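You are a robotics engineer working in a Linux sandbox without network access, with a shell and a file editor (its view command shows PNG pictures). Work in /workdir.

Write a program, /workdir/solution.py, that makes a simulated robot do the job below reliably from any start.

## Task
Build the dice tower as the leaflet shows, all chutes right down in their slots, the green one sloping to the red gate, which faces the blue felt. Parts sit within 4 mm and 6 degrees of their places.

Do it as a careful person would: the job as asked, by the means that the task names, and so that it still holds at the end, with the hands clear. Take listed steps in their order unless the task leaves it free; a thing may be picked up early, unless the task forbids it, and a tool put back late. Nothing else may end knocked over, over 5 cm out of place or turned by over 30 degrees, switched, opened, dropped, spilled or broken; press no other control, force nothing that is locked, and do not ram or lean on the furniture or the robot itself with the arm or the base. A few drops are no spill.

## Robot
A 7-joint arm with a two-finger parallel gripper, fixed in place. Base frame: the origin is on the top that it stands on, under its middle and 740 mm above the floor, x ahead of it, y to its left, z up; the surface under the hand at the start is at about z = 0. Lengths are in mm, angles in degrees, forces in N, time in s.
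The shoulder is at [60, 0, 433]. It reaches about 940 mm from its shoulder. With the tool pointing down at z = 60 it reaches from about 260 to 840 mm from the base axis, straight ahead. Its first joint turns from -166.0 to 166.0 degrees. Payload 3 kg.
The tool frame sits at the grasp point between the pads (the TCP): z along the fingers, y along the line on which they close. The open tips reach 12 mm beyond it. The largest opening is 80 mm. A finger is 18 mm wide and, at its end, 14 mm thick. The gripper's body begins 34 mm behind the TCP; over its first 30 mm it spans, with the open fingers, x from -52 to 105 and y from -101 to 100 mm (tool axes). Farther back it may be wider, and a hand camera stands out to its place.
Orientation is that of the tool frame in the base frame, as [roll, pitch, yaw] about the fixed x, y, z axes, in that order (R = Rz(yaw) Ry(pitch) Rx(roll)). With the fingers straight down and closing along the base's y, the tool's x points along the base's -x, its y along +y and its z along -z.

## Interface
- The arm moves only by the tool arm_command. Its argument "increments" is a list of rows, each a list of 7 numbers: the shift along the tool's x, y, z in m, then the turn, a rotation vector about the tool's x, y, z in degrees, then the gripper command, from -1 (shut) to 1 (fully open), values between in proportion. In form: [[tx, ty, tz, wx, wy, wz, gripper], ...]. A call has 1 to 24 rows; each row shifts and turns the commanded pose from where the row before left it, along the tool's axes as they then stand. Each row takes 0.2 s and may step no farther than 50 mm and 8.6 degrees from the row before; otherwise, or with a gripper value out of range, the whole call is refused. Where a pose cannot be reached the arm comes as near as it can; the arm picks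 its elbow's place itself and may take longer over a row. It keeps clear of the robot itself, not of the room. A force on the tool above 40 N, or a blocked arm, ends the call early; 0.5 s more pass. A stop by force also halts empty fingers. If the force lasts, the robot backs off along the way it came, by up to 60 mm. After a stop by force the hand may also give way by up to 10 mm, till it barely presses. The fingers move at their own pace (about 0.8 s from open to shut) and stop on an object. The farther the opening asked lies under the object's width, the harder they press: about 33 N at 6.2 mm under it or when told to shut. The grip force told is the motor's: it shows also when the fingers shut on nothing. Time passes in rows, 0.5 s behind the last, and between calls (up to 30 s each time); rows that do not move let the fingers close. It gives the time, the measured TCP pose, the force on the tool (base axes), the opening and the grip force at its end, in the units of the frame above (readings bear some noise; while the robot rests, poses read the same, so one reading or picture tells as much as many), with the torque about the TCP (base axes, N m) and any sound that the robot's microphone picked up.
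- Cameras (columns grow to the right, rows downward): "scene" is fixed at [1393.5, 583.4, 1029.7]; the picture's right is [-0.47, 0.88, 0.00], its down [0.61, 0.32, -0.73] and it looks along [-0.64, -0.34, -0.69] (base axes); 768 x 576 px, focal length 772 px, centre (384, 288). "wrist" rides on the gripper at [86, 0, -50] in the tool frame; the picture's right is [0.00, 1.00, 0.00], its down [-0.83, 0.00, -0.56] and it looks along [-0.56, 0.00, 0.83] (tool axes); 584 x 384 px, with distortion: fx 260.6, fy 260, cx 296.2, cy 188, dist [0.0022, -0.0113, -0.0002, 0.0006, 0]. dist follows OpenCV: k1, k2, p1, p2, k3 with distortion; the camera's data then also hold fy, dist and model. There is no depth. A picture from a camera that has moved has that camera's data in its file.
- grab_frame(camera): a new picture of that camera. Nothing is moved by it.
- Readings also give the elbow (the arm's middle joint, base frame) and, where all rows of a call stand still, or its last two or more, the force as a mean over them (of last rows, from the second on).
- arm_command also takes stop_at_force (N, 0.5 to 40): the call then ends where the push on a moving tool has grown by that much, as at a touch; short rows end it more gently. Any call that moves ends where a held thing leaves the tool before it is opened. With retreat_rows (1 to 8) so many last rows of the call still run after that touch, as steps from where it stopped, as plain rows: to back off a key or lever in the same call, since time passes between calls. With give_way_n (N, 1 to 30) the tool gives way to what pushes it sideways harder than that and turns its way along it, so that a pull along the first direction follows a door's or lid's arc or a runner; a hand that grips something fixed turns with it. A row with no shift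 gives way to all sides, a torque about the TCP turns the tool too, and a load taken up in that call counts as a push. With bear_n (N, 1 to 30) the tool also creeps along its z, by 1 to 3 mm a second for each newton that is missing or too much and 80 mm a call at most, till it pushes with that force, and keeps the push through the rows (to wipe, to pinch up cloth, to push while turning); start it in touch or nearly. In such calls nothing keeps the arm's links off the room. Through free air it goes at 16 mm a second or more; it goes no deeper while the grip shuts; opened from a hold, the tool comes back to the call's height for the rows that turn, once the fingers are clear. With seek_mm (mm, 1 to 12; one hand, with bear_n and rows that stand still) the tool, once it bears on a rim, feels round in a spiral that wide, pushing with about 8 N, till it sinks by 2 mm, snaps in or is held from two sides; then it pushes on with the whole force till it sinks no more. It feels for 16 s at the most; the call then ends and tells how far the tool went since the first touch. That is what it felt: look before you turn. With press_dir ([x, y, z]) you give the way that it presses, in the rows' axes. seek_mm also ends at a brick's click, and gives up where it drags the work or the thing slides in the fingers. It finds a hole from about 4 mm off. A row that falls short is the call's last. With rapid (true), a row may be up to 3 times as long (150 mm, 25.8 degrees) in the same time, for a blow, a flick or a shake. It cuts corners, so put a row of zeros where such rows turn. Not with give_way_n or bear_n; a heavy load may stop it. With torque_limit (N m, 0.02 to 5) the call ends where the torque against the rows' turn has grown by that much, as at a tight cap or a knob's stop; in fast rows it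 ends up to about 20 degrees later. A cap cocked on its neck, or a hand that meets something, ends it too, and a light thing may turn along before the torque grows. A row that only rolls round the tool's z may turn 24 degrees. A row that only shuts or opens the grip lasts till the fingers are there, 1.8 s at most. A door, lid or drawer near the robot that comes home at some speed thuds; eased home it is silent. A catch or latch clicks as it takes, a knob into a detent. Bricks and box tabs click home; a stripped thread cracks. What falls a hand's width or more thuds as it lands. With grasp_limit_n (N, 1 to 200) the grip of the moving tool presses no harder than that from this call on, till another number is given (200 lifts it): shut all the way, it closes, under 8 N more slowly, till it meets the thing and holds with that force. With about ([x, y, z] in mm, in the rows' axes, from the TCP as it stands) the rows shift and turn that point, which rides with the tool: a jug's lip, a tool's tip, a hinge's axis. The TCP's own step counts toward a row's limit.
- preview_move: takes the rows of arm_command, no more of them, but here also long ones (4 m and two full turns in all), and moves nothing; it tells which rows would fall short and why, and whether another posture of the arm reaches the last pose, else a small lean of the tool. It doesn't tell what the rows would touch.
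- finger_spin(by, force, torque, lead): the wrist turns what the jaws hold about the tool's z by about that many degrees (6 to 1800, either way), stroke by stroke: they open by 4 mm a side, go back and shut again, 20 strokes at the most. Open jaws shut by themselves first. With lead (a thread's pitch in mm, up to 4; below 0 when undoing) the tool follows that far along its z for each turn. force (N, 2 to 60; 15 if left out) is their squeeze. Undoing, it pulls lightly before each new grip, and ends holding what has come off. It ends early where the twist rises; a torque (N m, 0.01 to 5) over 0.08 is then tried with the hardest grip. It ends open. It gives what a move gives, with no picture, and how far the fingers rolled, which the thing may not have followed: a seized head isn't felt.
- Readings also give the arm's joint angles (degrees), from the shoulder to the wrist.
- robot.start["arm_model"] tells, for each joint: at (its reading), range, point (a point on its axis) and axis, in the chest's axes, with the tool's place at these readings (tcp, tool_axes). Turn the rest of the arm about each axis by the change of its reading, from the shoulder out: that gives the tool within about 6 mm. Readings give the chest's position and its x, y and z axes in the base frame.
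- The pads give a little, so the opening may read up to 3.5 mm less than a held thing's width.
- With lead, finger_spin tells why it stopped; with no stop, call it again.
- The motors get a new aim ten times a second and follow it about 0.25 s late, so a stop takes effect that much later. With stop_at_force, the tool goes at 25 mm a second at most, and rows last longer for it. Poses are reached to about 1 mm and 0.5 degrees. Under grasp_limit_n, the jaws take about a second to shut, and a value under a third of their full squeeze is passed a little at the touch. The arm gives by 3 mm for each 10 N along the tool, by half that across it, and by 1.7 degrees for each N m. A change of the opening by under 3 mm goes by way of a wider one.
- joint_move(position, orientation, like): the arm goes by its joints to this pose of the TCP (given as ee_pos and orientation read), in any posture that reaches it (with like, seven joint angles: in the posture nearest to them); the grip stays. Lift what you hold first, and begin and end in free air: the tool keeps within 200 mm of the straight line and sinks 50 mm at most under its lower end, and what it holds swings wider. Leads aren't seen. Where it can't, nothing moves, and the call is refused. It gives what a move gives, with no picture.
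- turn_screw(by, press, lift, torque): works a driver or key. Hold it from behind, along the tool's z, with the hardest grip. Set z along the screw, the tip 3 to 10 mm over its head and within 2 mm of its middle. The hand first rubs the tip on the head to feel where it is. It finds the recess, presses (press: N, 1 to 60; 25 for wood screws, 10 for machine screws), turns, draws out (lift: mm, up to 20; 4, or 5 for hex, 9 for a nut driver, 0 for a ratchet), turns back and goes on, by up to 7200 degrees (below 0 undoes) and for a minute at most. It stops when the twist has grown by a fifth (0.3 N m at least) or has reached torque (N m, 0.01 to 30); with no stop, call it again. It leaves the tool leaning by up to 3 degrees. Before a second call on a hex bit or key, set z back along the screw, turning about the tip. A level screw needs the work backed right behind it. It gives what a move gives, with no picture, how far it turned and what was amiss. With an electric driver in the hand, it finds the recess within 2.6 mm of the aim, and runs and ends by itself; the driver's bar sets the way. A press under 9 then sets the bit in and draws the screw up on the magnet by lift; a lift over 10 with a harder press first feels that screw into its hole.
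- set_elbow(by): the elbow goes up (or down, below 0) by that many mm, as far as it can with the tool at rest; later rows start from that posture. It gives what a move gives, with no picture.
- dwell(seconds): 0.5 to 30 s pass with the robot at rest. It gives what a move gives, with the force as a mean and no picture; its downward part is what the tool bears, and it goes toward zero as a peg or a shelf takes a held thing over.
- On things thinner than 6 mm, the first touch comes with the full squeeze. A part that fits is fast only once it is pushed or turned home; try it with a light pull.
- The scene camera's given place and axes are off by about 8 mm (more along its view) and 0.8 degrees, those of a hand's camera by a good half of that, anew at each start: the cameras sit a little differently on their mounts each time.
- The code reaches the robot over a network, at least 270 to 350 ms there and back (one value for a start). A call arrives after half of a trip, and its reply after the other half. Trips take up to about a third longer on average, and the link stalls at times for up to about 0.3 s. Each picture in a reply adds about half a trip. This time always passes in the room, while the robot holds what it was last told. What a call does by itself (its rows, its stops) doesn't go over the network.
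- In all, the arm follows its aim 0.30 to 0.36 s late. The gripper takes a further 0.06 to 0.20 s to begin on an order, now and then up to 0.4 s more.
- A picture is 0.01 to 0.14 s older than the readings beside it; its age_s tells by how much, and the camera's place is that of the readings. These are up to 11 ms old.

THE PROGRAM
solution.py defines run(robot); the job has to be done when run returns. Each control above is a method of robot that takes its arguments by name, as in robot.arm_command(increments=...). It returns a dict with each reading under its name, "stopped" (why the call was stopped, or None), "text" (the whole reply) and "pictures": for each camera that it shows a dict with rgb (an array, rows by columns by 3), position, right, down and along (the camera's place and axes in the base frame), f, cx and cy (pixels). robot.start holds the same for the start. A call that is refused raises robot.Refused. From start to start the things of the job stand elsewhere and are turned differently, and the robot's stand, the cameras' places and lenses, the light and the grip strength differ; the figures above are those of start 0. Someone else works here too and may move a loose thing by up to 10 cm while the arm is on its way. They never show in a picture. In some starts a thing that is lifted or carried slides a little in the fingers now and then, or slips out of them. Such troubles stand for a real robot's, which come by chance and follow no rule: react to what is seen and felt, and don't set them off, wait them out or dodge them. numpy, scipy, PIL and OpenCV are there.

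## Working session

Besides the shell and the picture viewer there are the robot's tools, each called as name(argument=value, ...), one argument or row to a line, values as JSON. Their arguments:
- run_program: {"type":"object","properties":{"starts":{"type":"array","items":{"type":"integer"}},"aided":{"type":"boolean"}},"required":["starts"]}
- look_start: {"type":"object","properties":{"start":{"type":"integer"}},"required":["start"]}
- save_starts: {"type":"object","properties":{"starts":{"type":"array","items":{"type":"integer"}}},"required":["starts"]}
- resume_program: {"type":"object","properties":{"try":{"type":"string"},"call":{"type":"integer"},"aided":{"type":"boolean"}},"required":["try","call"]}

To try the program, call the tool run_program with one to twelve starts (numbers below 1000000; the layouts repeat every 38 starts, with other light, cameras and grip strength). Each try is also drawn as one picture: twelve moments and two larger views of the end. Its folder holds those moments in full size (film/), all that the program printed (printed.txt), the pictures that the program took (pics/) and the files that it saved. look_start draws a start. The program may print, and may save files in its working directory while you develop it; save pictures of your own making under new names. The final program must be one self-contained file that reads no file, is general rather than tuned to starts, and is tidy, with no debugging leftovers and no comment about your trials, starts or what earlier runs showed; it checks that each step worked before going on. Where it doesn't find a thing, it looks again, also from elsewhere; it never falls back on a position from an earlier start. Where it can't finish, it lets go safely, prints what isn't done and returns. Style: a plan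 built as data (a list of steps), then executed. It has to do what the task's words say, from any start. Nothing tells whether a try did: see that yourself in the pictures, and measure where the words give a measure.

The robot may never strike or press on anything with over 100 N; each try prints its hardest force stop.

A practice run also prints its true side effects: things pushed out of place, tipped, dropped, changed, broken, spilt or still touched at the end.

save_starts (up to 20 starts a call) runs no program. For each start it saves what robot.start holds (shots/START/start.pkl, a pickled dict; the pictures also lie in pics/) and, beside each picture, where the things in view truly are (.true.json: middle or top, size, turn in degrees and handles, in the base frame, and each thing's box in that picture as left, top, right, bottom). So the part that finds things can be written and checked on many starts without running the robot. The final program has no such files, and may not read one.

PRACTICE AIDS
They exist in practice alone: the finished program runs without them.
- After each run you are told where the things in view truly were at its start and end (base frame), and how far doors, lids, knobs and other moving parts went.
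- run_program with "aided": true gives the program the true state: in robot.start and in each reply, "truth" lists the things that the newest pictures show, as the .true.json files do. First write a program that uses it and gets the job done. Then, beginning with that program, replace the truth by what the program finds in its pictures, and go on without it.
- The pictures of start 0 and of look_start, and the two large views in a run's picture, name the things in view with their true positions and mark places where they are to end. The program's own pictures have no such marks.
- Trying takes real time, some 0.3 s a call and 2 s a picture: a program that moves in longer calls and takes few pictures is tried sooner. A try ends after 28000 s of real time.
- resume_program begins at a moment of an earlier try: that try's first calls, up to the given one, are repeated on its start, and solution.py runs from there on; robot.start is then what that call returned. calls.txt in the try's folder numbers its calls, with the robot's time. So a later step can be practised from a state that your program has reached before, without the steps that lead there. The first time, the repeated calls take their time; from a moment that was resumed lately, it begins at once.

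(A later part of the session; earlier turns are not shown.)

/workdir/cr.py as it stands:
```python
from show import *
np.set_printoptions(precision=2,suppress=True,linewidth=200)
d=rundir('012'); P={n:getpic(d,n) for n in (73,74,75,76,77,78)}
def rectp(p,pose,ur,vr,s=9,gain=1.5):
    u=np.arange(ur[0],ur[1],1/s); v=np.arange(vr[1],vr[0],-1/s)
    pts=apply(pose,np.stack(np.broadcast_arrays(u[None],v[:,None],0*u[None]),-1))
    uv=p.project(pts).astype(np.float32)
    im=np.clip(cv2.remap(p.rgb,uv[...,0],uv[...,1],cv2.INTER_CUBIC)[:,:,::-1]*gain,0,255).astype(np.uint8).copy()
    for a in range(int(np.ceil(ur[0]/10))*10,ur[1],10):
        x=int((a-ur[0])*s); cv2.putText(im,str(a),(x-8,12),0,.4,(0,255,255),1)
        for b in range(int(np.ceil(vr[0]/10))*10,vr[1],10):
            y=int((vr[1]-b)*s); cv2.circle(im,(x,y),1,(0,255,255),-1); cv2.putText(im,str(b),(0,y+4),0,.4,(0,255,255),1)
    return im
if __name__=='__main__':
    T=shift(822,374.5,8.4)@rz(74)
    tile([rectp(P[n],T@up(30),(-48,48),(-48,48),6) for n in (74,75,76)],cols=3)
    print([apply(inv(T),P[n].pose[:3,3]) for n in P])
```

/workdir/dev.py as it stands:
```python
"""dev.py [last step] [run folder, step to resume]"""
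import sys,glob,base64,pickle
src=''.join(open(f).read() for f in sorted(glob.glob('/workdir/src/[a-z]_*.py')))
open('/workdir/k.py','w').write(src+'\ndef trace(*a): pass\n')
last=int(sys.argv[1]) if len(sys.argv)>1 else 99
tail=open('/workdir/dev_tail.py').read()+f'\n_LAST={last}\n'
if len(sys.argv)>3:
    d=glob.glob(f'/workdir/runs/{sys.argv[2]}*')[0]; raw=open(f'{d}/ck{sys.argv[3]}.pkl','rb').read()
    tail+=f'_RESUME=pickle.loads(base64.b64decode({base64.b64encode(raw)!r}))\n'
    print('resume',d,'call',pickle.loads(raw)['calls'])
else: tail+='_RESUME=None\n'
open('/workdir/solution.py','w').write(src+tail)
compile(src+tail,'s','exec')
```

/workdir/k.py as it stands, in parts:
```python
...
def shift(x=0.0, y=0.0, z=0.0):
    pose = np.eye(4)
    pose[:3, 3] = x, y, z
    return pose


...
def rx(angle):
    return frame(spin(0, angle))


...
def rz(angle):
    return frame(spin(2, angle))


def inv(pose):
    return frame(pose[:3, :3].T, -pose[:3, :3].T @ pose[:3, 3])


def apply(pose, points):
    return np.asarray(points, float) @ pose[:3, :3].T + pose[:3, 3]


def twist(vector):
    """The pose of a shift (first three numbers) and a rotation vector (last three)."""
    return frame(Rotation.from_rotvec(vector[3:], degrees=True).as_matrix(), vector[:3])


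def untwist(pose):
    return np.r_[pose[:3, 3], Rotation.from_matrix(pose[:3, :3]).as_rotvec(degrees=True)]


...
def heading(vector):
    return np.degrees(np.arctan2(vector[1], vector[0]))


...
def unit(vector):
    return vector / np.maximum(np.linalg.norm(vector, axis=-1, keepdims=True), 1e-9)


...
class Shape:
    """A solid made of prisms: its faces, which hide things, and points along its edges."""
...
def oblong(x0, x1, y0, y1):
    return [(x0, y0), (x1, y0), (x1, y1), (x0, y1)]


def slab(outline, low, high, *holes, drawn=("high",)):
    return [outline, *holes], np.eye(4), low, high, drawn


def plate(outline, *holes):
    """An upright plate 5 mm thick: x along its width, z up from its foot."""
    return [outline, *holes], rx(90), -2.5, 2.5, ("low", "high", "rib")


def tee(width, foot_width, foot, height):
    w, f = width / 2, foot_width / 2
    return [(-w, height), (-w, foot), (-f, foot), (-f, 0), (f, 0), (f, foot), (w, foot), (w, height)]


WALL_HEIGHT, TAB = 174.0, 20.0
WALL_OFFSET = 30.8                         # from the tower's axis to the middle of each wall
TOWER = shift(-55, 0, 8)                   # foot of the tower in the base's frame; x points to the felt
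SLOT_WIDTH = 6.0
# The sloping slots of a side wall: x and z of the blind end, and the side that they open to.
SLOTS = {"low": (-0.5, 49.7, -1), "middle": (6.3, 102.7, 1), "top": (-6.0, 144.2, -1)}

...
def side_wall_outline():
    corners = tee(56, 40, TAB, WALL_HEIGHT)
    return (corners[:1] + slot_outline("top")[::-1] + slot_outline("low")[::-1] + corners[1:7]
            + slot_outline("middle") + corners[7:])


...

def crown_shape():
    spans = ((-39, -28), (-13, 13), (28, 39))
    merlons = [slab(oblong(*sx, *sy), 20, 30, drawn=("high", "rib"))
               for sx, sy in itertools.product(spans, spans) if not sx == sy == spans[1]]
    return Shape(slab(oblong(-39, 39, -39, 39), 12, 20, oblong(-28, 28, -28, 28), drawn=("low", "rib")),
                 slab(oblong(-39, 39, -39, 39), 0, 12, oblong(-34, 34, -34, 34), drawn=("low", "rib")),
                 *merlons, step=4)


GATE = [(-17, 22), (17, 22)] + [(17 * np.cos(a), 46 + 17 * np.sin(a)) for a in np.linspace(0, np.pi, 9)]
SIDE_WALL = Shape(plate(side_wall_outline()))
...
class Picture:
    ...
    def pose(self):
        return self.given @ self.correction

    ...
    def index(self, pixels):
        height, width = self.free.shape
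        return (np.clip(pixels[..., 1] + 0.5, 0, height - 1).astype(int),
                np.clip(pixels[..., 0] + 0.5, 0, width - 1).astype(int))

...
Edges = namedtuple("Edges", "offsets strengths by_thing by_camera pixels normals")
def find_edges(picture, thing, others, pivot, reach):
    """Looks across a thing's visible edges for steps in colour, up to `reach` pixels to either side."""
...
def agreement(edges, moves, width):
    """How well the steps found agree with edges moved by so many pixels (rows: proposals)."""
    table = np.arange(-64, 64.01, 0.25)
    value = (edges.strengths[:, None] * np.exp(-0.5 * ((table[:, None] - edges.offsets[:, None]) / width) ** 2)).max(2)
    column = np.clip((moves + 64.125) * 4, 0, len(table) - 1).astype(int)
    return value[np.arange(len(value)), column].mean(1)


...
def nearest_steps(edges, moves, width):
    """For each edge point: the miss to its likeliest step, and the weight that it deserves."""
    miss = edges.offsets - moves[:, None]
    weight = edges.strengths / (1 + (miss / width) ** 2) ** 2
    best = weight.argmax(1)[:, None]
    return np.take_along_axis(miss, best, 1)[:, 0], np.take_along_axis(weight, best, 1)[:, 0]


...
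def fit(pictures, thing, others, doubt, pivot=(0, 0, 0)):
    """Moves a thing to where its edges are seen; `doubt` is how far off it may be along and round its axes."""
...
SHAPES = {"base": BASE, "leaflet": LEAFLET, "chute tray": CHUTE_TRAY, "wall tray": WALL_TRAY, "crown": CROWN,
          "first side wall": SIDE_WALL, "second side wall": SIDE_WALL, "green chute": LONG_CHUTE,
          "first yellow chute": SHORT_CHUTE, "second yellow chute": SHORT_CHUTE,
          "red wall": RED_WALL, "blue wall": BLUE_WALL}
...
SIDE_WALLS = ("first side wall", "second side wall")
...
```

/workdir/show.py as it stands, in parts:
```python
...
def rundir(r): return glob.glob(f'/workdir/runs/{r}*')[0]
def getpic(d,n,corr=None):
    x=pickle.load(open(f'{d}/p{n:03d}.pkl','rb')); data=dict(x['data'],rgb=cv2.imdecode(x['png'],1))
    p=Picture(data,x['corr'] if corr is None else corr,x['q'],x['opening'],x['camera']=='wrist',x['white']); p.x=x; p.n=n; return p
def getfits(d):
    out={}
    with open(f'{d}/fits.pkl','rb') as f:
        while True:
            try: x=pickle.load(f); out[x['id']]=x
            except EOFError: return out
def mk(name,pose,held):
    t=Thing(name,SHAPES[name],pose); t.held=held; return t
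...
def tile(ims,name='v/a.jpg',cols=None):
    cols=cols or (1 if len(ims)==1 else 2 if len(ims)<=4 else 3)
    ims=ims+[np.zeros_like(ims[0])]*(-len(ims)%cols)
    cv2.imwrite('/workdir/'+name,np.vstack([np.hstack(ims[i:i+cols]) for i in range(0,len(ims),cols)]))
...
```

View /workdir/v/a.jpg

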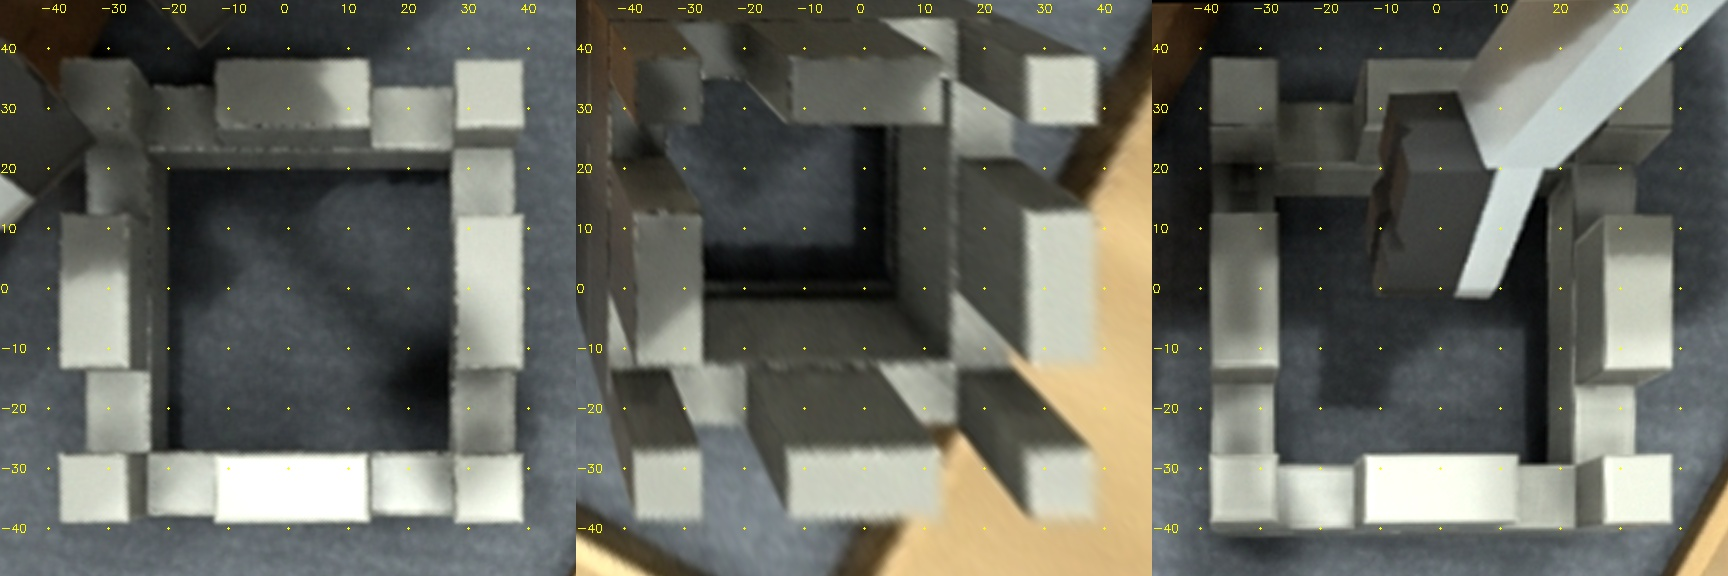

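```bash
cd /workdir && python3 - <<'E'
from cr import *
T=shift(822,374.5,8.4)@rz(74)
a=rectp(P[75],T@shift(0,-27.5)@rx(90),(-45,45),(-8,36),9,3.0)
b=rectp(P[75],T@shift(0,38.7)@rx(90),(-45,45),(-8,36),9,3.0)
c=rectp(P[75],T@shift(0,-34)@rx(90),(-45,45),(-8,36),9,4.0)
e=rectp(P[75],T@shift(34,0)@rz(90)@rx(90),(-45,45),(-8,36),9,4.0)
tile([a,b,c,e])
E
```

```text
(no output)
```

View /workdir/v/a.jpg

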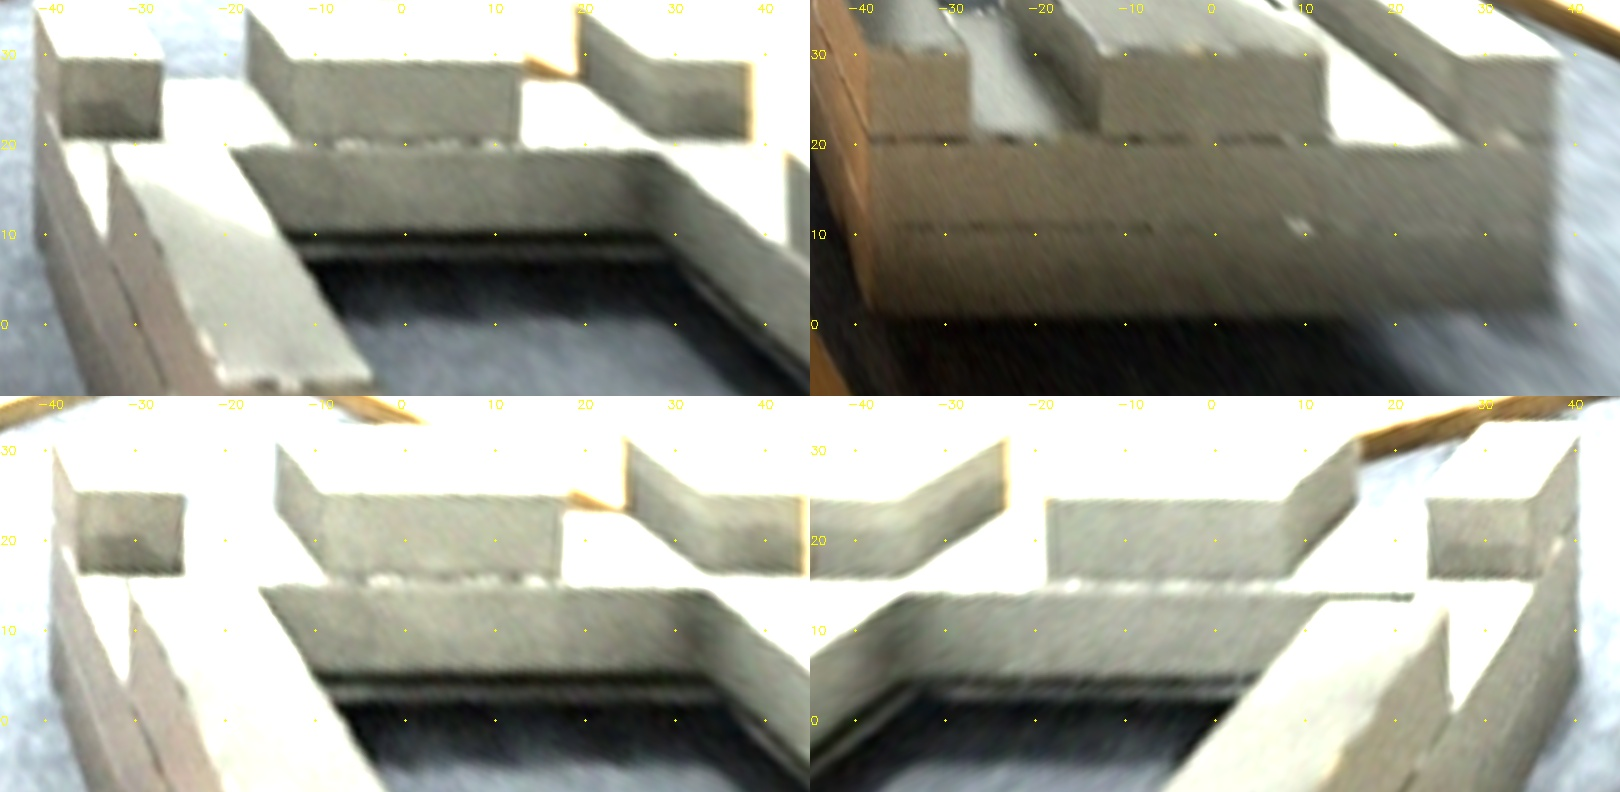

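```bash
cd /workdir && rm src/x_explore.py && python3 - <<'E'
s=open('src/d_kit.py').read()
a=s.index("def crown_shape():"); b=s.index("GATE =")
s=s[:a]+'''def crown_shape():
    spans = ((-38.7, -27.6), (-12.8, 12.8), (27.6, 38.7))
    outline = oblong(-38.7, 38.7, -38.7, 38.7)
    merlons = [slab(oblong(*sx, *sy), 20, 29.8, drawn=("high", "rib"))
               for sx, sy in itertools.product(spans, spans) if not sx == sy == spans[1]]
    return Shape(slab(outline, SKIRT, 19.8, oblong(-27.6, 27.6, -27.6, 27.6), drawn=("rib",)),
                 slab(outline, 0, SKIRT, oblong(-34, 34, -34, 34), drawn=("rib",)), *merlons, step=4)


'''+s[b:]
s=s.replace("WALL_HEIGHT, TAB = 174.0, 20.0","WALL_HEIGHT, TAB, SKIRT = 174.0, 20.0, 10.0")
open('src/d_kit.py','w').write(s)
E
python3 dev.py; cat > ba.py <<'E'
from show import *
import k
np.set_printoptions(precision=2,suppress=True,linewidth=200)
def bundle(groups, corr, intr=False, zd=0.02):
    # groups: list of (thing, [(picture, others)])
    n=len(groups); N=9+6*n
    doubt=np.r_[[6,6,9,.6,.6,.6],[3,3,3] if intr else [1e-3]*3, np.tile([3,3,zd,.02,.02,3],n)]
    tot=np.zeros(N)
    for width in (2,1.2,.8,.8,.8):
        rows=[];E=[]
        for gi,(t,ps) in enumerate(groups):
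            for p,others in ps:
                p.correction=corr
                e=find_edges(p,t,others,np.zeros(3),5)
                if e is None: continue
                J=np.zeros((len(e.pixels),N)); J[:,:6]=e.by_camera; J[:,9+6*gi:15+6*gi]=e.by_thing
                J[:,6]=((e.pixels-p.centre)*e.normals).sum(1)/260; J[:,7:9]=e.normals
                rows.append(J);E.append(e)
        J=np.concatenate(rows); e=Edges(*map(np.concatenate,zip(*E))); ch=np.zeros(N)
        for _ in range(10):
            miss,w=nearest_steps(e,J@ch,width)
            H=J.T*w@J+np.diag(doubt**-2.)
            ch+=np.linalg.solve(H,J.T@(w*miss)-(tot+ch)/doubt**2)
        tot+=ch; corr[:]=corr@twist(ch[:6])
        for p in {id(p):p for t,ps in groups for p,_ in ps}.values(): p.focal=p.focal+ch[6]; p.centre=p.centre+ch[7:9]
        for gi,(t,ps) in enumerate(groups): t.pose=t.pose@twist(ch[9+6*gi:15+6*gi])
    print('corr',untwist(corr),'intr',tot[6:9],'sd',np.sqrt(np.diag(np.linalg.inv(H)))[:9],'q',agreement(e,(J@ch)[None],.8))
    for gi,(t,ps) in enumerate(groups): print('  ',t.name,t.pose[:3,3],round(heading(t.pose[:3,0]),2))
def load():
    D={r:rundir(r) for r in ('008','010','012')}; F={r:getfits(D[r]) for r in D}
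    def pic(r,n): return getpic(D[r],n)
    G=[]
    for r,fid in (('008',16),('008',28),('008',39),('010',57),('010',75),('010',93),('010',104)):
        f=F[r][fid]; G.append((mk(f['name'],f['after'],False),[(pic(r,n),[mk(*o) for o in f['others']]) for n in f['pics']]))
    f=F['008'][19]; ps=[(pic('008',n),[]) for n in (4,5,6,7)]
    for r,fid in (('008',19),('008',21),('008',31),('008',33)):
        g=F[r][fid]; ps.append((pic(r,g['pics'][0]),[mk(*o) for o in g['others']]))
    G.append((mk('base',f['after'],False),ps))
    G.append((mk('crown',shift(822,374.5,8.4)@rz(74),False),[(pic('012',n),[]) for n in (74,75,76)]))
    return G,f['corr'].copy()
if __name__=='__main__':
    G,c=load(); print(untwist(c)); bundle(G,c)
    G,c=load(); bundle(G,c,zd=1.0)
    G,c=load(); bundle(G,c,intr=True,zd=1.0)
    G,c=load(); bundle(G[:7],c,zd=1.0)
    G,c=load(); bundle(G[7:8],c,zd=1.0)
E
grep -n "pic [0-9] " runs/008_start24/trace.txt; python3 ba.py
```

```text
2:[1] pic 1 scene
3:[4] pic 2 scene
9:[8] pic 3 wrist
12:[11] pic 4 wrist
13:[15] pic 5 wrist
14:[18] pic 6 wrist
15:[21] pic 7 wrist
25:[27] pic 8 wrist
28:[31] pic 9 wrist
[ 2.8  -0.85  6.76 -0.53 -0.13 -0.14]
corr [ 3.07 -0.63  6.48 -0.44 -0.26  0.01] intr [-0. -0.  0.] sd [0.09 0.09 0.06 0.03 0.03 0.04 0.   0.   0.  ] q [0.7]
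   first side wall [ 373.   -181.65    8.4 ] 52.06
   second side wall [ 320.11 -136.11    8.4 ] -129.26
   green chute [335.97  -7.2    8.44] 50.74
   first yellow chute [390.94 -50.28   8.34] 50.72
   second yellow chute [445.01 -94.73   8.23] 50.69
   red wall [773.81 276.13   8.36] 43.5
   blue wall [724.77 328.98   8.35] 45.36
   base [564.36 113.83   0.01] 119.98
   crown [822.47 374.87   8.4 ] 73.69
corr [ 3.3  -0.8   6.35 -0.52 -0.32  0.04] intr [-0. -0.  0.] sd [0.1  0.13 0.1  0.03 0.03 0.04 0.   0.   0.  ] q [0.72]
   first side wall [ 372.85 -180.8     7.42] 50.43
   second side wall [ 320.06 -136.01    7.48] -129.52
   green chute [335.84  -7.42   7.41] 50.52
   first yellow chute [390.76 -50.35   7.36] 50.66
   second yellow chute [444.74 -94.81   7.9 ] 50.71
   red wall [774.69 276.95   8.34] 43.23
   blue wall [724.72 329.01   7.76] 45.26
   base [564.36 113.79   0.27] 119.93
   crown [822.45 374.88   8.35] 73.65
corr [ 3.26 -0.71  6.95 -0.56 -0.38  0.03] intr [-1.21 -0.39  0.32] sd [0.1  0.14 0.23 0.08 0.07 0.04 0.39 0.33 0.45] q [0.72]
   first side wall [ 372.81 -180.91    7.48] 50.51
   second side wall [ 320.03 -136.03    7.49] -129.54
   green chute [335.83  -7.39   7.42] 50.54
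   first yellow chute [390.77 -50.31   7.38] 50.69
   second yellow chute [444.7  -94.84   7.9 ] 50.73
   red wall [773.72 276.17   8.44] 43.45
   blue wall [724.7  328.98   7.82] 45.21
   base [564.32 113.82   0.35] 119.98
   crown [822.42 374.87   8.4 ] 73.66
corr [ 3.87 -1.77  3.7  -0.9  -0.62  0.27] intr [-0.  0. -0.] sd [0.23 0.32 0.29 0.09 0.08 0.1  0.   0.   0.  ] q [0.76]
   first side wall [ 372.77 -180.58    7.29] 50.26
   second side wall [ 320.55 -136.04    8.42] -129.83
   green chute [336.44  -7.13   7.95] 50.16
   first yellow chute [390.52 -50.95   7.6 ] 50.35
   second yellow chute [444.93 -94.99   8.4 ] 50.36
   red wall [774.68 276.7    9.34] 43.17
   blue wall [725.3  328.05   9.17] 43.91
corr [ 2.9  -0.7   6.75 -0.45 -0.19  0.05] intr [-0. -0.  0.] sd [0.14 0.17 0.11 0.04 0.04 0.05 0.   0.   0.  ] q [0.72]
   base [564.34 113.89  -0.02] 119.96
```

```bash
cd /workdir && cat >> show.py <<'E'
E
python3 - <<'E'
from ba import *
G,c=load()
ims=[]
def crop(p,t,others,S=5):
    e=find_edges(p,t,others,np.zeros(3),3)
    m=e.pixels.mean(0).astype(int); x0=max(0,m[0]-55); y0=max(0,min(384-190,m[1]-95))
    im=cv2.resize((255*(p.rgb[y0:y0+190,x0:x0+110,::-1]/255)**.7).astype(np.uint8),None,fx=S,fy=S,interpolation=cv2.INTER_CUBIC)
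    for u in e.pixels-[x0,y0]: cv2.circle(im,tuple(np.round(((u+.5)*S-.5)*8).astype(int).tolist()),8,(0,255,0),-1,cv2.LINE_AA,3)
    return im[::-1,::-1]
for i in (0,5,3):
    t,ps=G[i]; p,o=ps[0]; ims.append(crop(p,t,o))
tile(ims,cols=3)
E
```

```text
(no output)
```

View /workdir/v/a.jpg

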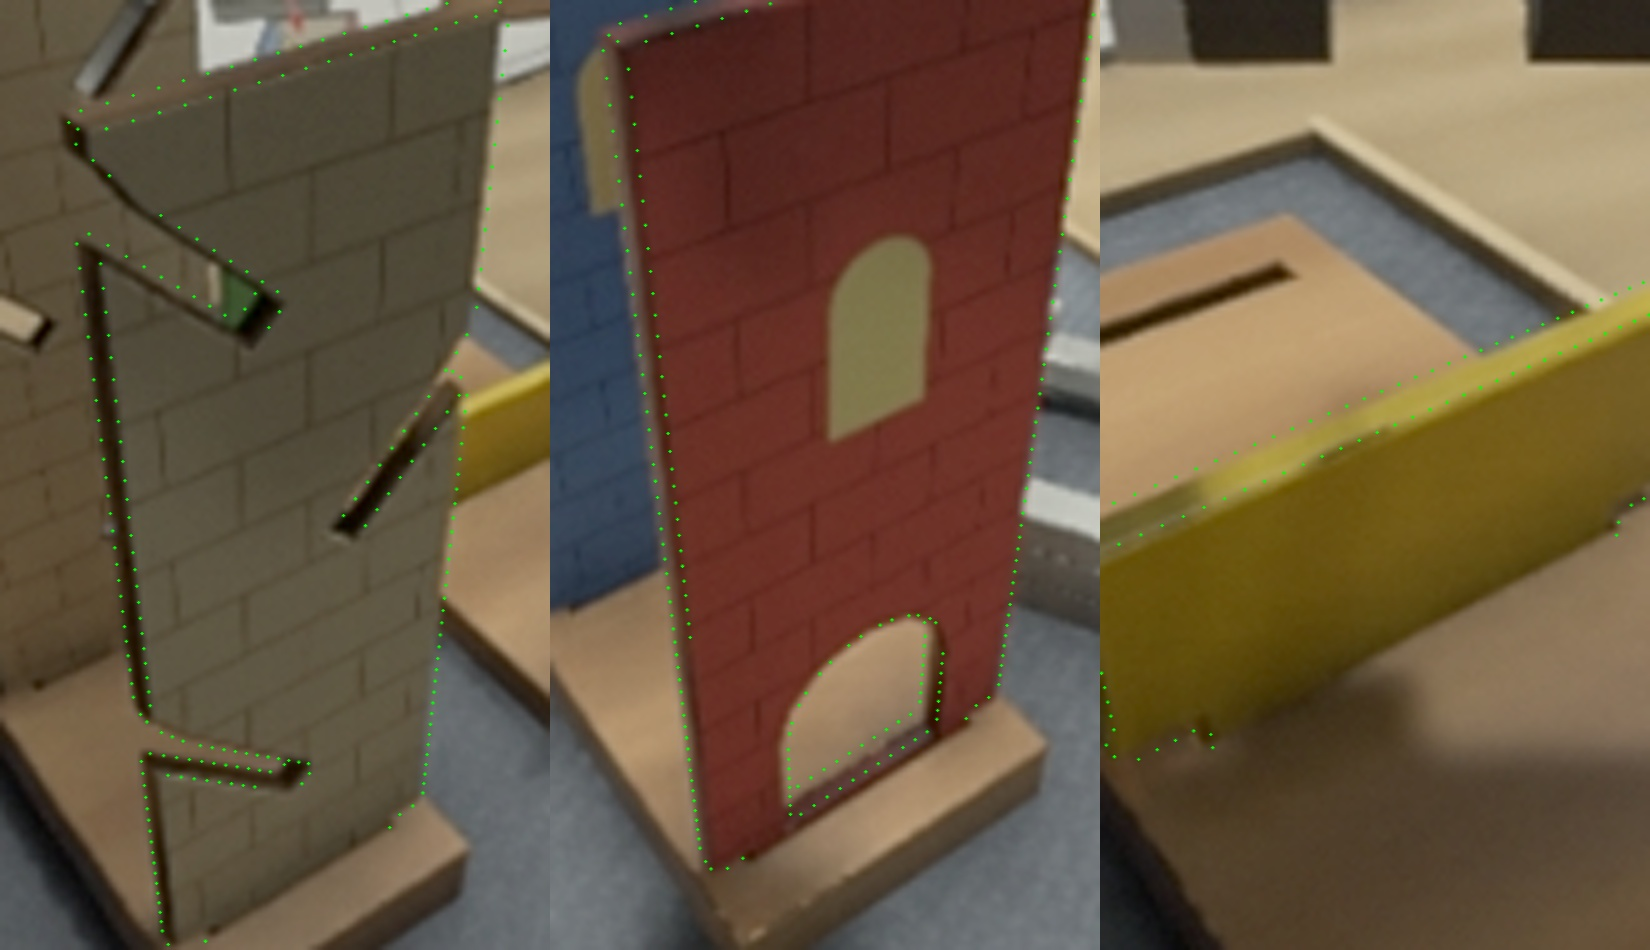

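```bash
cd /workdir && cat > ba2.py <<'E'
from ba import *
import show, io, contextlib
def inset(ring,d):
    r=np.array(ring,float); a=unit(r-np.roll(r,1,0)); b=unit(np.roll(r,-1,0)-r)
    area=(r[:,0]*np.roll(r,-1,0)[:,1]-r[:,1]*np.roll(r,-1,0)[:,0]).sum()
    n=lambda v: np.c_[-v[:,1],v[:,0]]*np.sign(area)
    m=n(a)+n(b); return r+d*m/(1+(a*b).sum(1))[:,None]
GATE=[(-17,20),(17,20)]+k.GATE[2:]
def setshapes(d,t):
    def pl(o,*h): return [inset(o,d),*[inset(x,-d) for x in h]],rx(90),-t/2,t/2,("low","high","rib")
    SW=Shape(pl(side_wall_outline()));Y=Shape(pl(tee(74,55,14,41)),step=2)
    SHAPES.update({'first side wall':SW,'second side wall':SW,'red wall':Shape(pl(tee(66,50,20,174),GATE)),'blue wall':Shape(pl(tee(66,50,20,174))),'green chute':Shape(pl(tee(74,55,34,68)),step=2),'first yellow chute':Y,'second yellow chute':Y})
for gamma in (1,2.2):
  for d,t in ((0,5),(.25,5),(.25,4.6),(.5,4.6),(.5,4.2)):
    setshapes(d,t); G,c=load()
    for t_,ps in G:
        for p,_ in ps: p.rgb=(p.rgb/160)**gamma*160/gamma
    print('gamma',gamma,'inset',d,'t',t)
    f=io.StringIO()
    with contextlib.redirect_stdout(f): bundle(G[:7],c,zd=1.0); bundle(G,c,zd=1.0)
    L=f.getvalue().split('\n'); print(L[0][:50],L[0][-12:]); print(L[8][:50],L[8][-12:],[round(t.pose[2,3],1) for t,_ in G],[round(heading(t.pose[:3,0])%180,1) for t,_ in G])
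E
python3 ba2.py
```

```text
gamma 1 inset 0 t 5
corr [ 3.87 -1.81  3.7  -0.92 -0.62  0.27] intr [-   ] q [0.76]
corr [ 3.71 -0.63  5.4  -0.46 -0.43  0.16] intr [-   ] q [0.72] [np.float64(7.0), np.float64(7.7), np.float64(7.6), np.float64(7.4), np.float64(7.9), np.float64(8.7), np.float64(8.4), np.float64(0.6), np.float64(8.8)] [np.float64(50.2), np.float64(50.3), np.float64(50.4), np.float64(50.5), np.float64(50.5), np.float64(43.2), np.float64(43.6), np.float64(120.0), np.float64(73.6)]
gamma 1 inset 0.25 t 5
corr [ 3.79 -1.53  4.06 -0.86 -0.54  0.21] intr [-   ] q [0.78]
corr [ 3.78 -0.65  5.3  -0.48 -0.45  0.12] intr [-   ] q [0.74] [np.float64(7.5), np.float64(7.1), np.float64(7.9), np.float64(7.7), np.float64(8.2), np.float64(9.0), np.float64(8.7), np.float64(0.7), np.float64(8.8)] [np.float64(50.2), np.float64(50.4), np.float64(50.4), np.float64(50.6), np.float64(50.6), np.float64(43.3), np.float64(44.1), np.float64(120.0), np.float64(73.6)]
gamma 1 inset 0.25 t 4.6
corr [ 3.92 -1.37  4.72 -0.81 -0.59  0.2 ] intr [-   ] q [0.77]
corr [ 3.66 -0.66  5.61 -0.46 -0.42  0.14] intr [-   ] q [0.74] [np.float64(7.4), np.float64(6.9), np.float64(8.2), np.float64(7.8), np.float64(8.3), np.float64(8.9), np.float64(8.8), np.float64(0.5), np.float64(8.6)] [np.float64(50.2), np.float64(50.9), np.float64(50.5), np.float64(50.1), np.float64(50.7), np.float64(43.0), np.float64(43.9), np.float64(120.0), np.float64(73.5)]
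gamma 1 inset 0.5 t 4.6
corr [ 3.89 -0.83  5.98 -0.6  -0.57  0.19] intr [-   ] q [0.78]
corr [ 3.41 -0.85  6.42 -0.52 -0.36  0.07] intr [-   ] q [0.74] [np.float64(7.6), np.float64(7.6), np.float64(8.2), np.float64(7.9), np.float64(8.5), np.float64(8.9), np.float64(8.7), np.float64(0.2), np.float64(8.3)] [np.float64(50.2), np.float64(50.3), np.float64(50.6), np.float64(50.2), np.float64(50.8), np.float64(43.3), np.float64(43.9), np.float64(119.9), np.float64(73.6)]
gamma 1 inset 0.5 t 4.2
corr [ 3.62 -0.88  6.63 -0.62 -0.41  0.03] intr [-   ] q [0.75]
corr [ 3.2  -0.91  6.58 -0.53 -0.29  0.04] intr [-   ] q [0.73] [np.float64(7.1), np.float64(7.4), np.float64(8.6), np.float64(8.5), np.float64(8.7), np.float64(8.8), np.float64(8.6), np.float64(0.1), np.float64(8.1)] [np.float64(50.0), np.float64(50.3), np.float64(50.8), np.float64(50.9), np.float64(51.1), np.float64(43.9), np.float64(44.1), np.float64(119.9), np.float64(73.7)]
gamma 2.2 inset 0 t 5
corr [ 3.91 -2.07  3.43 -1.03 -0.58  0.22] intr [-   ] q [0.61]
corr [ 3.43 -0.93  6.64 -0.51 -0.37  0.06] intr [-   ] q [0.62] [np.float64(7.2), np.float64(7.0), np.float64(7.3), np.float64(7.2), np.float64(7.7), np.float64(8.3), np.float64(8.2), np.float64(0.0), np.float64(8.0)] [np.float64(50.3), np.float64(50.3), np.float64(50.5), np.float64(50.6), np.float64(50.6), np.float64(43.3), np.float64(43.8), np.float64(119.9), np.float64(73.7)]
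gamma 2.2 inset 0.25 t 5
corr [ 3.75 -1.78  4.49 -0.91 -0.53  0.16] intr [-   ] q [0.62]
corr [ 3.48 -1.01  6.34 -0.49 -0.38  0.04] intr [-   ] q [0.62] [np.float64(7.2), np.float64(6.9), np.float64(7.5), np.float64(7.4), np.float64(7.8), np.float64(8.4), np.float64(8.4), np.float64(0.0), np.float64(8.0)] [np.float64(50.3), np.float64(50.9), np.float64(50.6), np.float64(50.6), np.float64(50.6), np.float64(43.3), np.float64(44.1), np.float64(120.0), np.float64(73.7)]
gamma 2.2 inset 0.25 t 4.6
corr [ 3.66 -0.88  5.86 -0.63 -0.49  0.11] intr [-   ] q [0.59]
corr [ 3.4  -0.94  6.75 -0.51 -0.36  0.06] intr [-   ] q [0.62] [np.float64(7.2), np.float64(7.1), np.float64(7.9), np.float64(7.6), np.float64(7.9), np.float64(8.4), np.float64(8.3), np.float64(-0.0), np.float64(8.0)] [np.float64(50.4), np.float64(51.4), np.float64(50.8), np.float64(50.3), np.float64(50.4), np.float64(43.4), np.float64(44.1), np.float64(119.9), np.float64(73.7)]
gamma 2.2 inset 0.5 t 4.6
corr [ 3.65 -0.57  6.9  -0.5  -0.48  0.09] intr [-   ] q [0.59]
corr [ 3.35 -0.99  6.91 -0.5  -0.35  0.07] intr [-   ] q [0.62] [np.float64(7.2), np.float64(7.4), np.float64(8.1), np.float64(7.7), np.float64(8.1), np.float64(8.6), np.float64(8.5), np.float64(-0.2), np.float64(7.8)] [np.float64(49.9), np.float64(51.3), np.float64(50.7), np.float64(50.4), np.float64(50.4), np.float64(43.1), np.float64(43.9), np.float64(119.9), np.float64(73.6)]
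gamma 2.2 inset 0.5 t 4.2
corr [ 3.6  -0.86  7.51 -0.5  -0.4   0.09] intr [-   ] q [0.56]
corr [ 3.3  -1.05  6.99 -0.5  -0.33  0.09] intr [- .  ] q [0.6] [np.float64(7.5), np.float64(7.3), np.float64(8.4), np.float64(8.2), np.float64(8.4), np.float64(8.8), np.float64(8.3), np.float64(-0.2), np.float64(7.7)] [np.float64(50.0), np.float64(51.7), np.float64(51.0), np.float64(50.6), np.float64(50.7), np.float64(43.0), np.float64(43.8), np.float64(119.9), np.float64(73.6)]
```

```bash
cd /workdir && cat > ba3.py <<'E'
from ba import *
from cr import rectp
G,c=load()
c=twist([3.4,-0.85,6.5,-0.52,-0.36,0.07])
ims=[]
for i in (0,1):
    t,ps=G[i]
    for p,_ in ps: p.correction=c
    t.pose=shift(*t.pose[:2,3],8.4)@rz(50.3 if i==0 else -129.7)
    fit([p for p,_ in ps],t,ps[0][1],(1,1,0.0,0.1,0.1,0.2))
    p=ps[0][0]; side=np.sign(apply(inv(t.pose),p.pose[:3,3])[1]); print(apply(inv(t.pose),p.pose[:3,3]))
    for lo,hi in ((130,180),(90,140),(40,90)):
        im=rectp(p,t.pose@shift(0,2.5*side)@rx(90),(-32,32),(lo,hi),9,2.0)
        o=np.array(side_wall_outline()); cv2.polylines(im,[np.round(np.c_[(o[:,0]+32)*9,(hi-o[:,1])*9]).astype(np.int32)],True,(0,255,0),1); ims.append(im)
tile(ims,cols=3)
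E
python3 ba3.py
```

```text
[ -80.15 -111.64  230.69]
[ 27.4  134.47 230.16]
```

View /workdir/v/a.jpg

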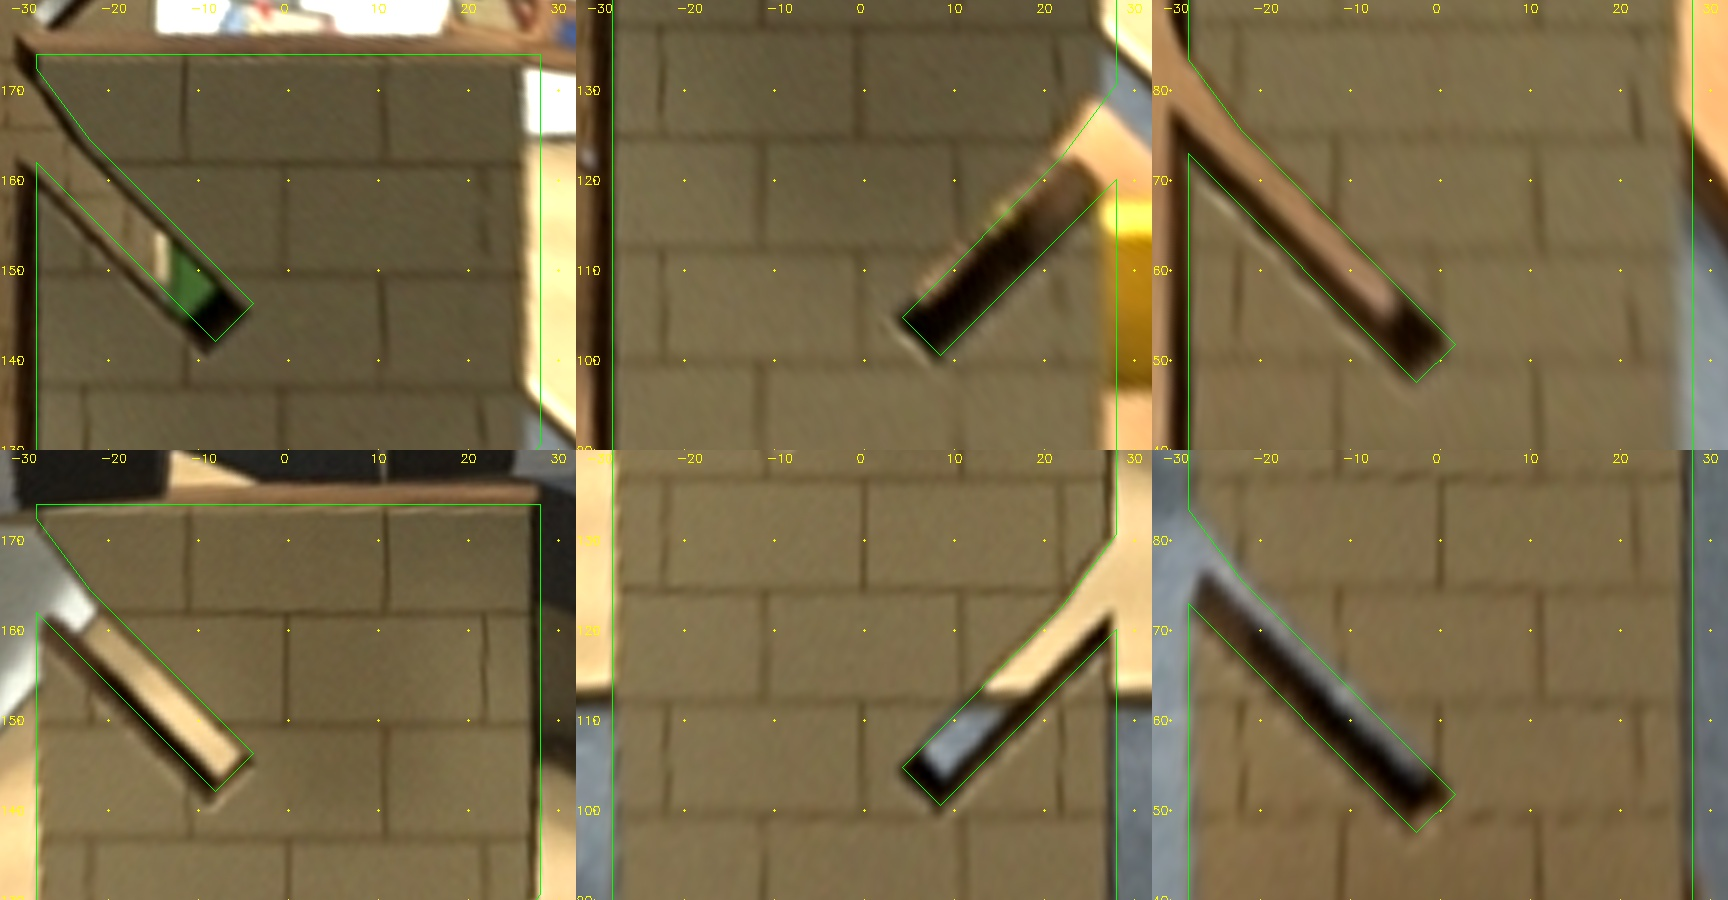

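```bash
cd /workdir && python3 - <<'E'
s=open('src/d_kit.py').read()
s=s.replace('''def plate(outline, *holes):
    """An upright plate 5 mm thick: x along its width, z up from its foot."""
    return [outline, *holes], rx(90), -2.5, 2.5, ("low", "high", "rib")
''','''def inset(ring, depth):
    ring = np.array(ring, float)
    after = unit(np.roll(ring, -1, 0) - ring)
    before = np.roll(after, 1, 0)
    sense = np.sign((ring[:, 0] * np.roll(ring[:, 1], -1) - ring[:, 1] * np.roll(ring[:, 0], -1)).sum())
    return ring + depth * sense * (before + after)[:, ::-1] * [-1, 1] / (1 + (before * after).sum(1))[:, None]


def plate(outline, *holes):
    """An upright plate, x along its width and z up from its foot; rounded edges make it look a little smaller."""
    return [inset(outline, 0.45), *holes], rx(90), -2.35, 2.35, ("low", "high", "rib")
''')
s=s.replace('SLOTS = {"low": (-0.5, 49.7, -1), "middle": (6.3, 102.7, 1), "top": (-6.0, 144.2, -1)}','SLOTS = {"low": (-0.6, 50.0, -1), "middle": (6.1, 101.9, 1), "top": (-6.1, 143.0, -1)}')
s=s.replace("SLOT_WIDTH = 6.0","SLOT_WIDTH = 5.7")
s=s.replace("GATE = [(-17, 22), (17, 22)]","GATE = [(-17, 20.5), (17, 20.5)]")
open('src/d_kit.py','w').write(s)
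E
python3 dev.py; python3 ba.py | grep -A9 corr | head -22
cat > reach.py <<'E'
from k import *
import json,glob,time
np.set_printoptions(precision=2,suppress=True,linewidth=200)
def truth(s):
    T={}
    for f in glob.glob(f'/workdir/shots/{s}/pics/*.true.json'):
        for t in json.load(open(f))['things']: T.setdefault(t['name'],{})[tuple(t['centre'])]=t
    T={n:list(v.values()) for n,v in T.items()}
    P=lambda t,z=0: shift(*t['centre'][:2],z)@rz(t['yaw'])
    out={'base':P(T['tower base'][0]),'leaflet':P(T['dice tower leaflet'][0])}
    c=T['tower crown'][0]; out['crown']=P(c,c['centre'][2]-15)
    r,b=T['red gate wall'][0],T['blue end wall'][0]
    out['wall tray']=shift(*r['centre'][:2],0)@rz(heading(np.array(b['centre'])-r['centre'])-90)@shift(55,65,0)
    g=T['long chute'][0]; y=max(T['short chute'],key=lambda t:np.linalg.norm(np.array(t['centre'])-g['centre']))
    out['chute tray']=shift(*g['centre'][:2],0)@rz(heading(np.array(g['centre'])-y['centre'])-90)@shift(-55,-75,0)
    return out
E
grep -n "def truth" -A22 t_spot.py | head -40
```

```text
corr [ 3.44 -0.77  6.55 -0.49 -0.38  0.12] intr [-0. -0.  0.] sd [0.09 0.08 0.05 0.03 0.03 0.04 0.   0.   0.  ] q [0.74]
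   first side wall [ 372.6  -181.01    8.4 ] 50.21
   second side wall [ 320.58 -135.56    8.4 ] -129.16
   green chute [336.35  -6.97   8.43] 50.49
   first yellow chute [390.59 -50.7    8.33] 50.65
   second yellow chute [444.37 -95.27   8.24] 50.57
   red wall [773.85 276.11   8.37] 43.11
   blue wall [724.89 327.89   8.36] 44.0
   base [564.42 113.83   0.01] 119.85
   crown [822.48 374.86   8.39] 73.57
corr [ 3.46 -0.92  6.46 -0.54 -0.38  0.12] intr [-0.  0.  0.] sd [0.09 0.12 0.1  0.03 0.03 0.04 0.   0.   0.  ] q [0.74]
   first side wall [ 372.59 -181.07    8.61] 50.25
   second side wall [ 320.47 -135.6     7.91] -129.17
   green chute [336.3   -6.97   7.96] 50.51
   first yellow chute [390.54 -50.6    7.86] 50.4
   second yellow chute [444.39 -95.27   8.27] 50.56
   red wall [773.82 276.06   8.74] 43.06
   blue wall [724.88 327.85   8.54] 43.94
   base [564.38 113.78   0.2 ] 119.85
   crown [822.51 374.9    8.25] 73.57
corr [ 3.44 -0.96  7.11 -0.6  -0.34  0.12] intr [-1.11  0.17  0.25] sd [0.1  0.14 0.23 0.08 0.07 0.04 0.4  0.33 0.45] q [0.75]
   first side wall [ 372.59 -181.04    8.55] 50.22
5:def truth(s):
6-    T={}
7-    for c in('scene','wrist'):
8-        for t in json.load(open(f'shots/{s}/pics/000_{c}.true.json'))['things']: T[t['name']]=shift(*t['centre'][:2])@rz(t['yaw'])
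9-    o={'leaflet':T.get('dice tower leaflet'),'base':T['tower base'],'crown':T['tower crown'],'wall tray':T['red gate wall']@shift(55,65)}
10-    o['chute tray']=T['long chute']@shift(-55,-75) if 'long chute' in T else T['short chute']@shift(-55,65)
11-    return o
12-if __name__=='__main__':
13-  for s in range(38):
14-    d=pickle.load(open(f'shots/{s}/start.pkl','rb')); t0=time.time()
15-    P=Picture(d['pictures']['scene'],np.eye(4),np.array(d['joint angles']),80,False); T=truth(s); out=f'{s:2d}'
16-    lf=None
17-    for n,sg in SIGNS.items():
18-        pose,q=sg.spot([P],(400,0),900,levels=(0,8) if n=='crown' else (0,))
19-        if n=='leaflet' and pose is not None:
20-            cv2.fillConvexPoly(P.free,cv2.convexHull(P.project(apply(pose,on_board((-215,215),(0,305)))).astype(np.int32)),0)
21-        if pose is None: out+=f' | {n} none'; continue
22-        if T[n] is None: out+=f' | {n[:5]} {q:.2f}   ?    ?'; continue
23-        e=untwist(inv(T[n])@pose); out+=f' | {n[:5]} {q:.2f} {np.hypot(*e[:2]):3.0f} {(e[5]+sg.turns/2)%sg.turns-sg.turns/2:4.0f}'
24-    print(out,round(time.time()-t0,1),flush=True)
```

```bash
cd /workdir && cat > wf.py <<'E'
from show import *
np.set_printoptions(precision=2,suppress=True,linewidth=200)
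for cname,c in (('run',twist([2.8,-0.85,6.76,-0.53,-0.13,-0.14])),('ba',twist([3.44,-0.8,6.5,-0.5,-0.38,0.12]))):
  print(cname)
  for r,ns in (('009',(31,32)),('010',(41,42,51,52))):
    d=rundir(r)
    for n in ns:
        p=getpic(d,n,c); T={k:mk(k,*v) for k,v in p.x['things'].items() if v[0] is not None}
        true=shift(564.4,113.8)@rz(119.9); b=T['base']; b.pose=true
        for w,s in zip(SIDE_WALLS,(1,-1)): T[w].pose=true@TOWER@shift(0,s*30.8)
        rb=fit([p],b,list(T.values()),(1.5,1.5,0,0,0,.7),TOWER[:3,3])
        out=[]
        for w in SIDE_WALLS:
            rw=fit([p],T[w],list(T.values()),(.5,.5,.1,.8,.15,.5),(0,0,20)); out.append(f'{rw.quality:.2f} {rw.moved[[0,1,3,5]]}')
        print(n,f'base {rb.quality:.2f} {rb.count}',rb.moved[[0,1,5]],*out)
E
python3 wf.py
```

```text
run
31 base 0.82 176 [-0.35  0.21  0.18] 0.86 [-0.4   0.02 -0.12  0.18] 0.87 [ 0.17  0.35 -0.03 -0.02]
32 base 0.81 172 [-0.15 -0.07  0.19] 0.87 [-0.11 -0.17 -0.07  0.11] 0.90 [ 0.3   0.08 -0.11 -0.11]
41 base 0.77 150 [0.45 0.12 0.6 ] 0.83 [ 0.14  0.2   0.04 -0.1 ] 0.81 [0.04 0.38 0.18 0.52]
42 base 0.72 117 [0.35 0.03 0.73] 0.85 [ 0.17  0.17  0.1  -0.09] 0.83 [0.83 0.06 0.31 0.01]
51 base 0.79 110 [-0.2  -0.31  0.23] 0.86 [-0.1  -0.44  0.04  0.1 ] 0.83 [ 0.53 -0.62  1.1  -0.02]
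52 base 0.80 100 [-0.03 -0.56  0.28] 0.87 [-0.07 -0.56  0.04  0.02] 0.76 [ 0.5  -0.52  1.1  -0.18]
ba
31 base 0.82 176 [-0.51  0.57 -0.06] 0.88 [-0.23  0.23  0.12 -0.  ] 0.87 [ 0.14  0.44  0.16 -0.14]
32 base 0.82 172 [-0.26  0.27 -0.06] 0.86 [-0.12  0.09  0.11 -0.14] 0.90 [ 0.15  0.21  0.08 -0.27]
41 base 0.77 149 [ 0.71 -0.41  0.37] 0.83 [ 0.07  0.14 -0.08 -0.07] 0.78 [-0.12 -0.01 -0.04  0.35]
42 base 0.73 117 [ 0.52 -0.45  0.49] 0.84 [ 0.13  0.09 -0.17  0.09] 0.83 [-0.01  0.06 -0.03  0.3 ]
51 base 0.79 109 [-0.43  0.33  0.05] 0.85 [-0.03  0.19  0.29 -0.06] 0.83 [ 0.35 -0.21  1.22 -0.19]
52 base 0.81 98 [-0.23  0.12  0.07] 0.85 [ 0.02  0.06  0.34 -0.13] 0.77 [ 0.33 -0.25  1.19 -0.32]
```

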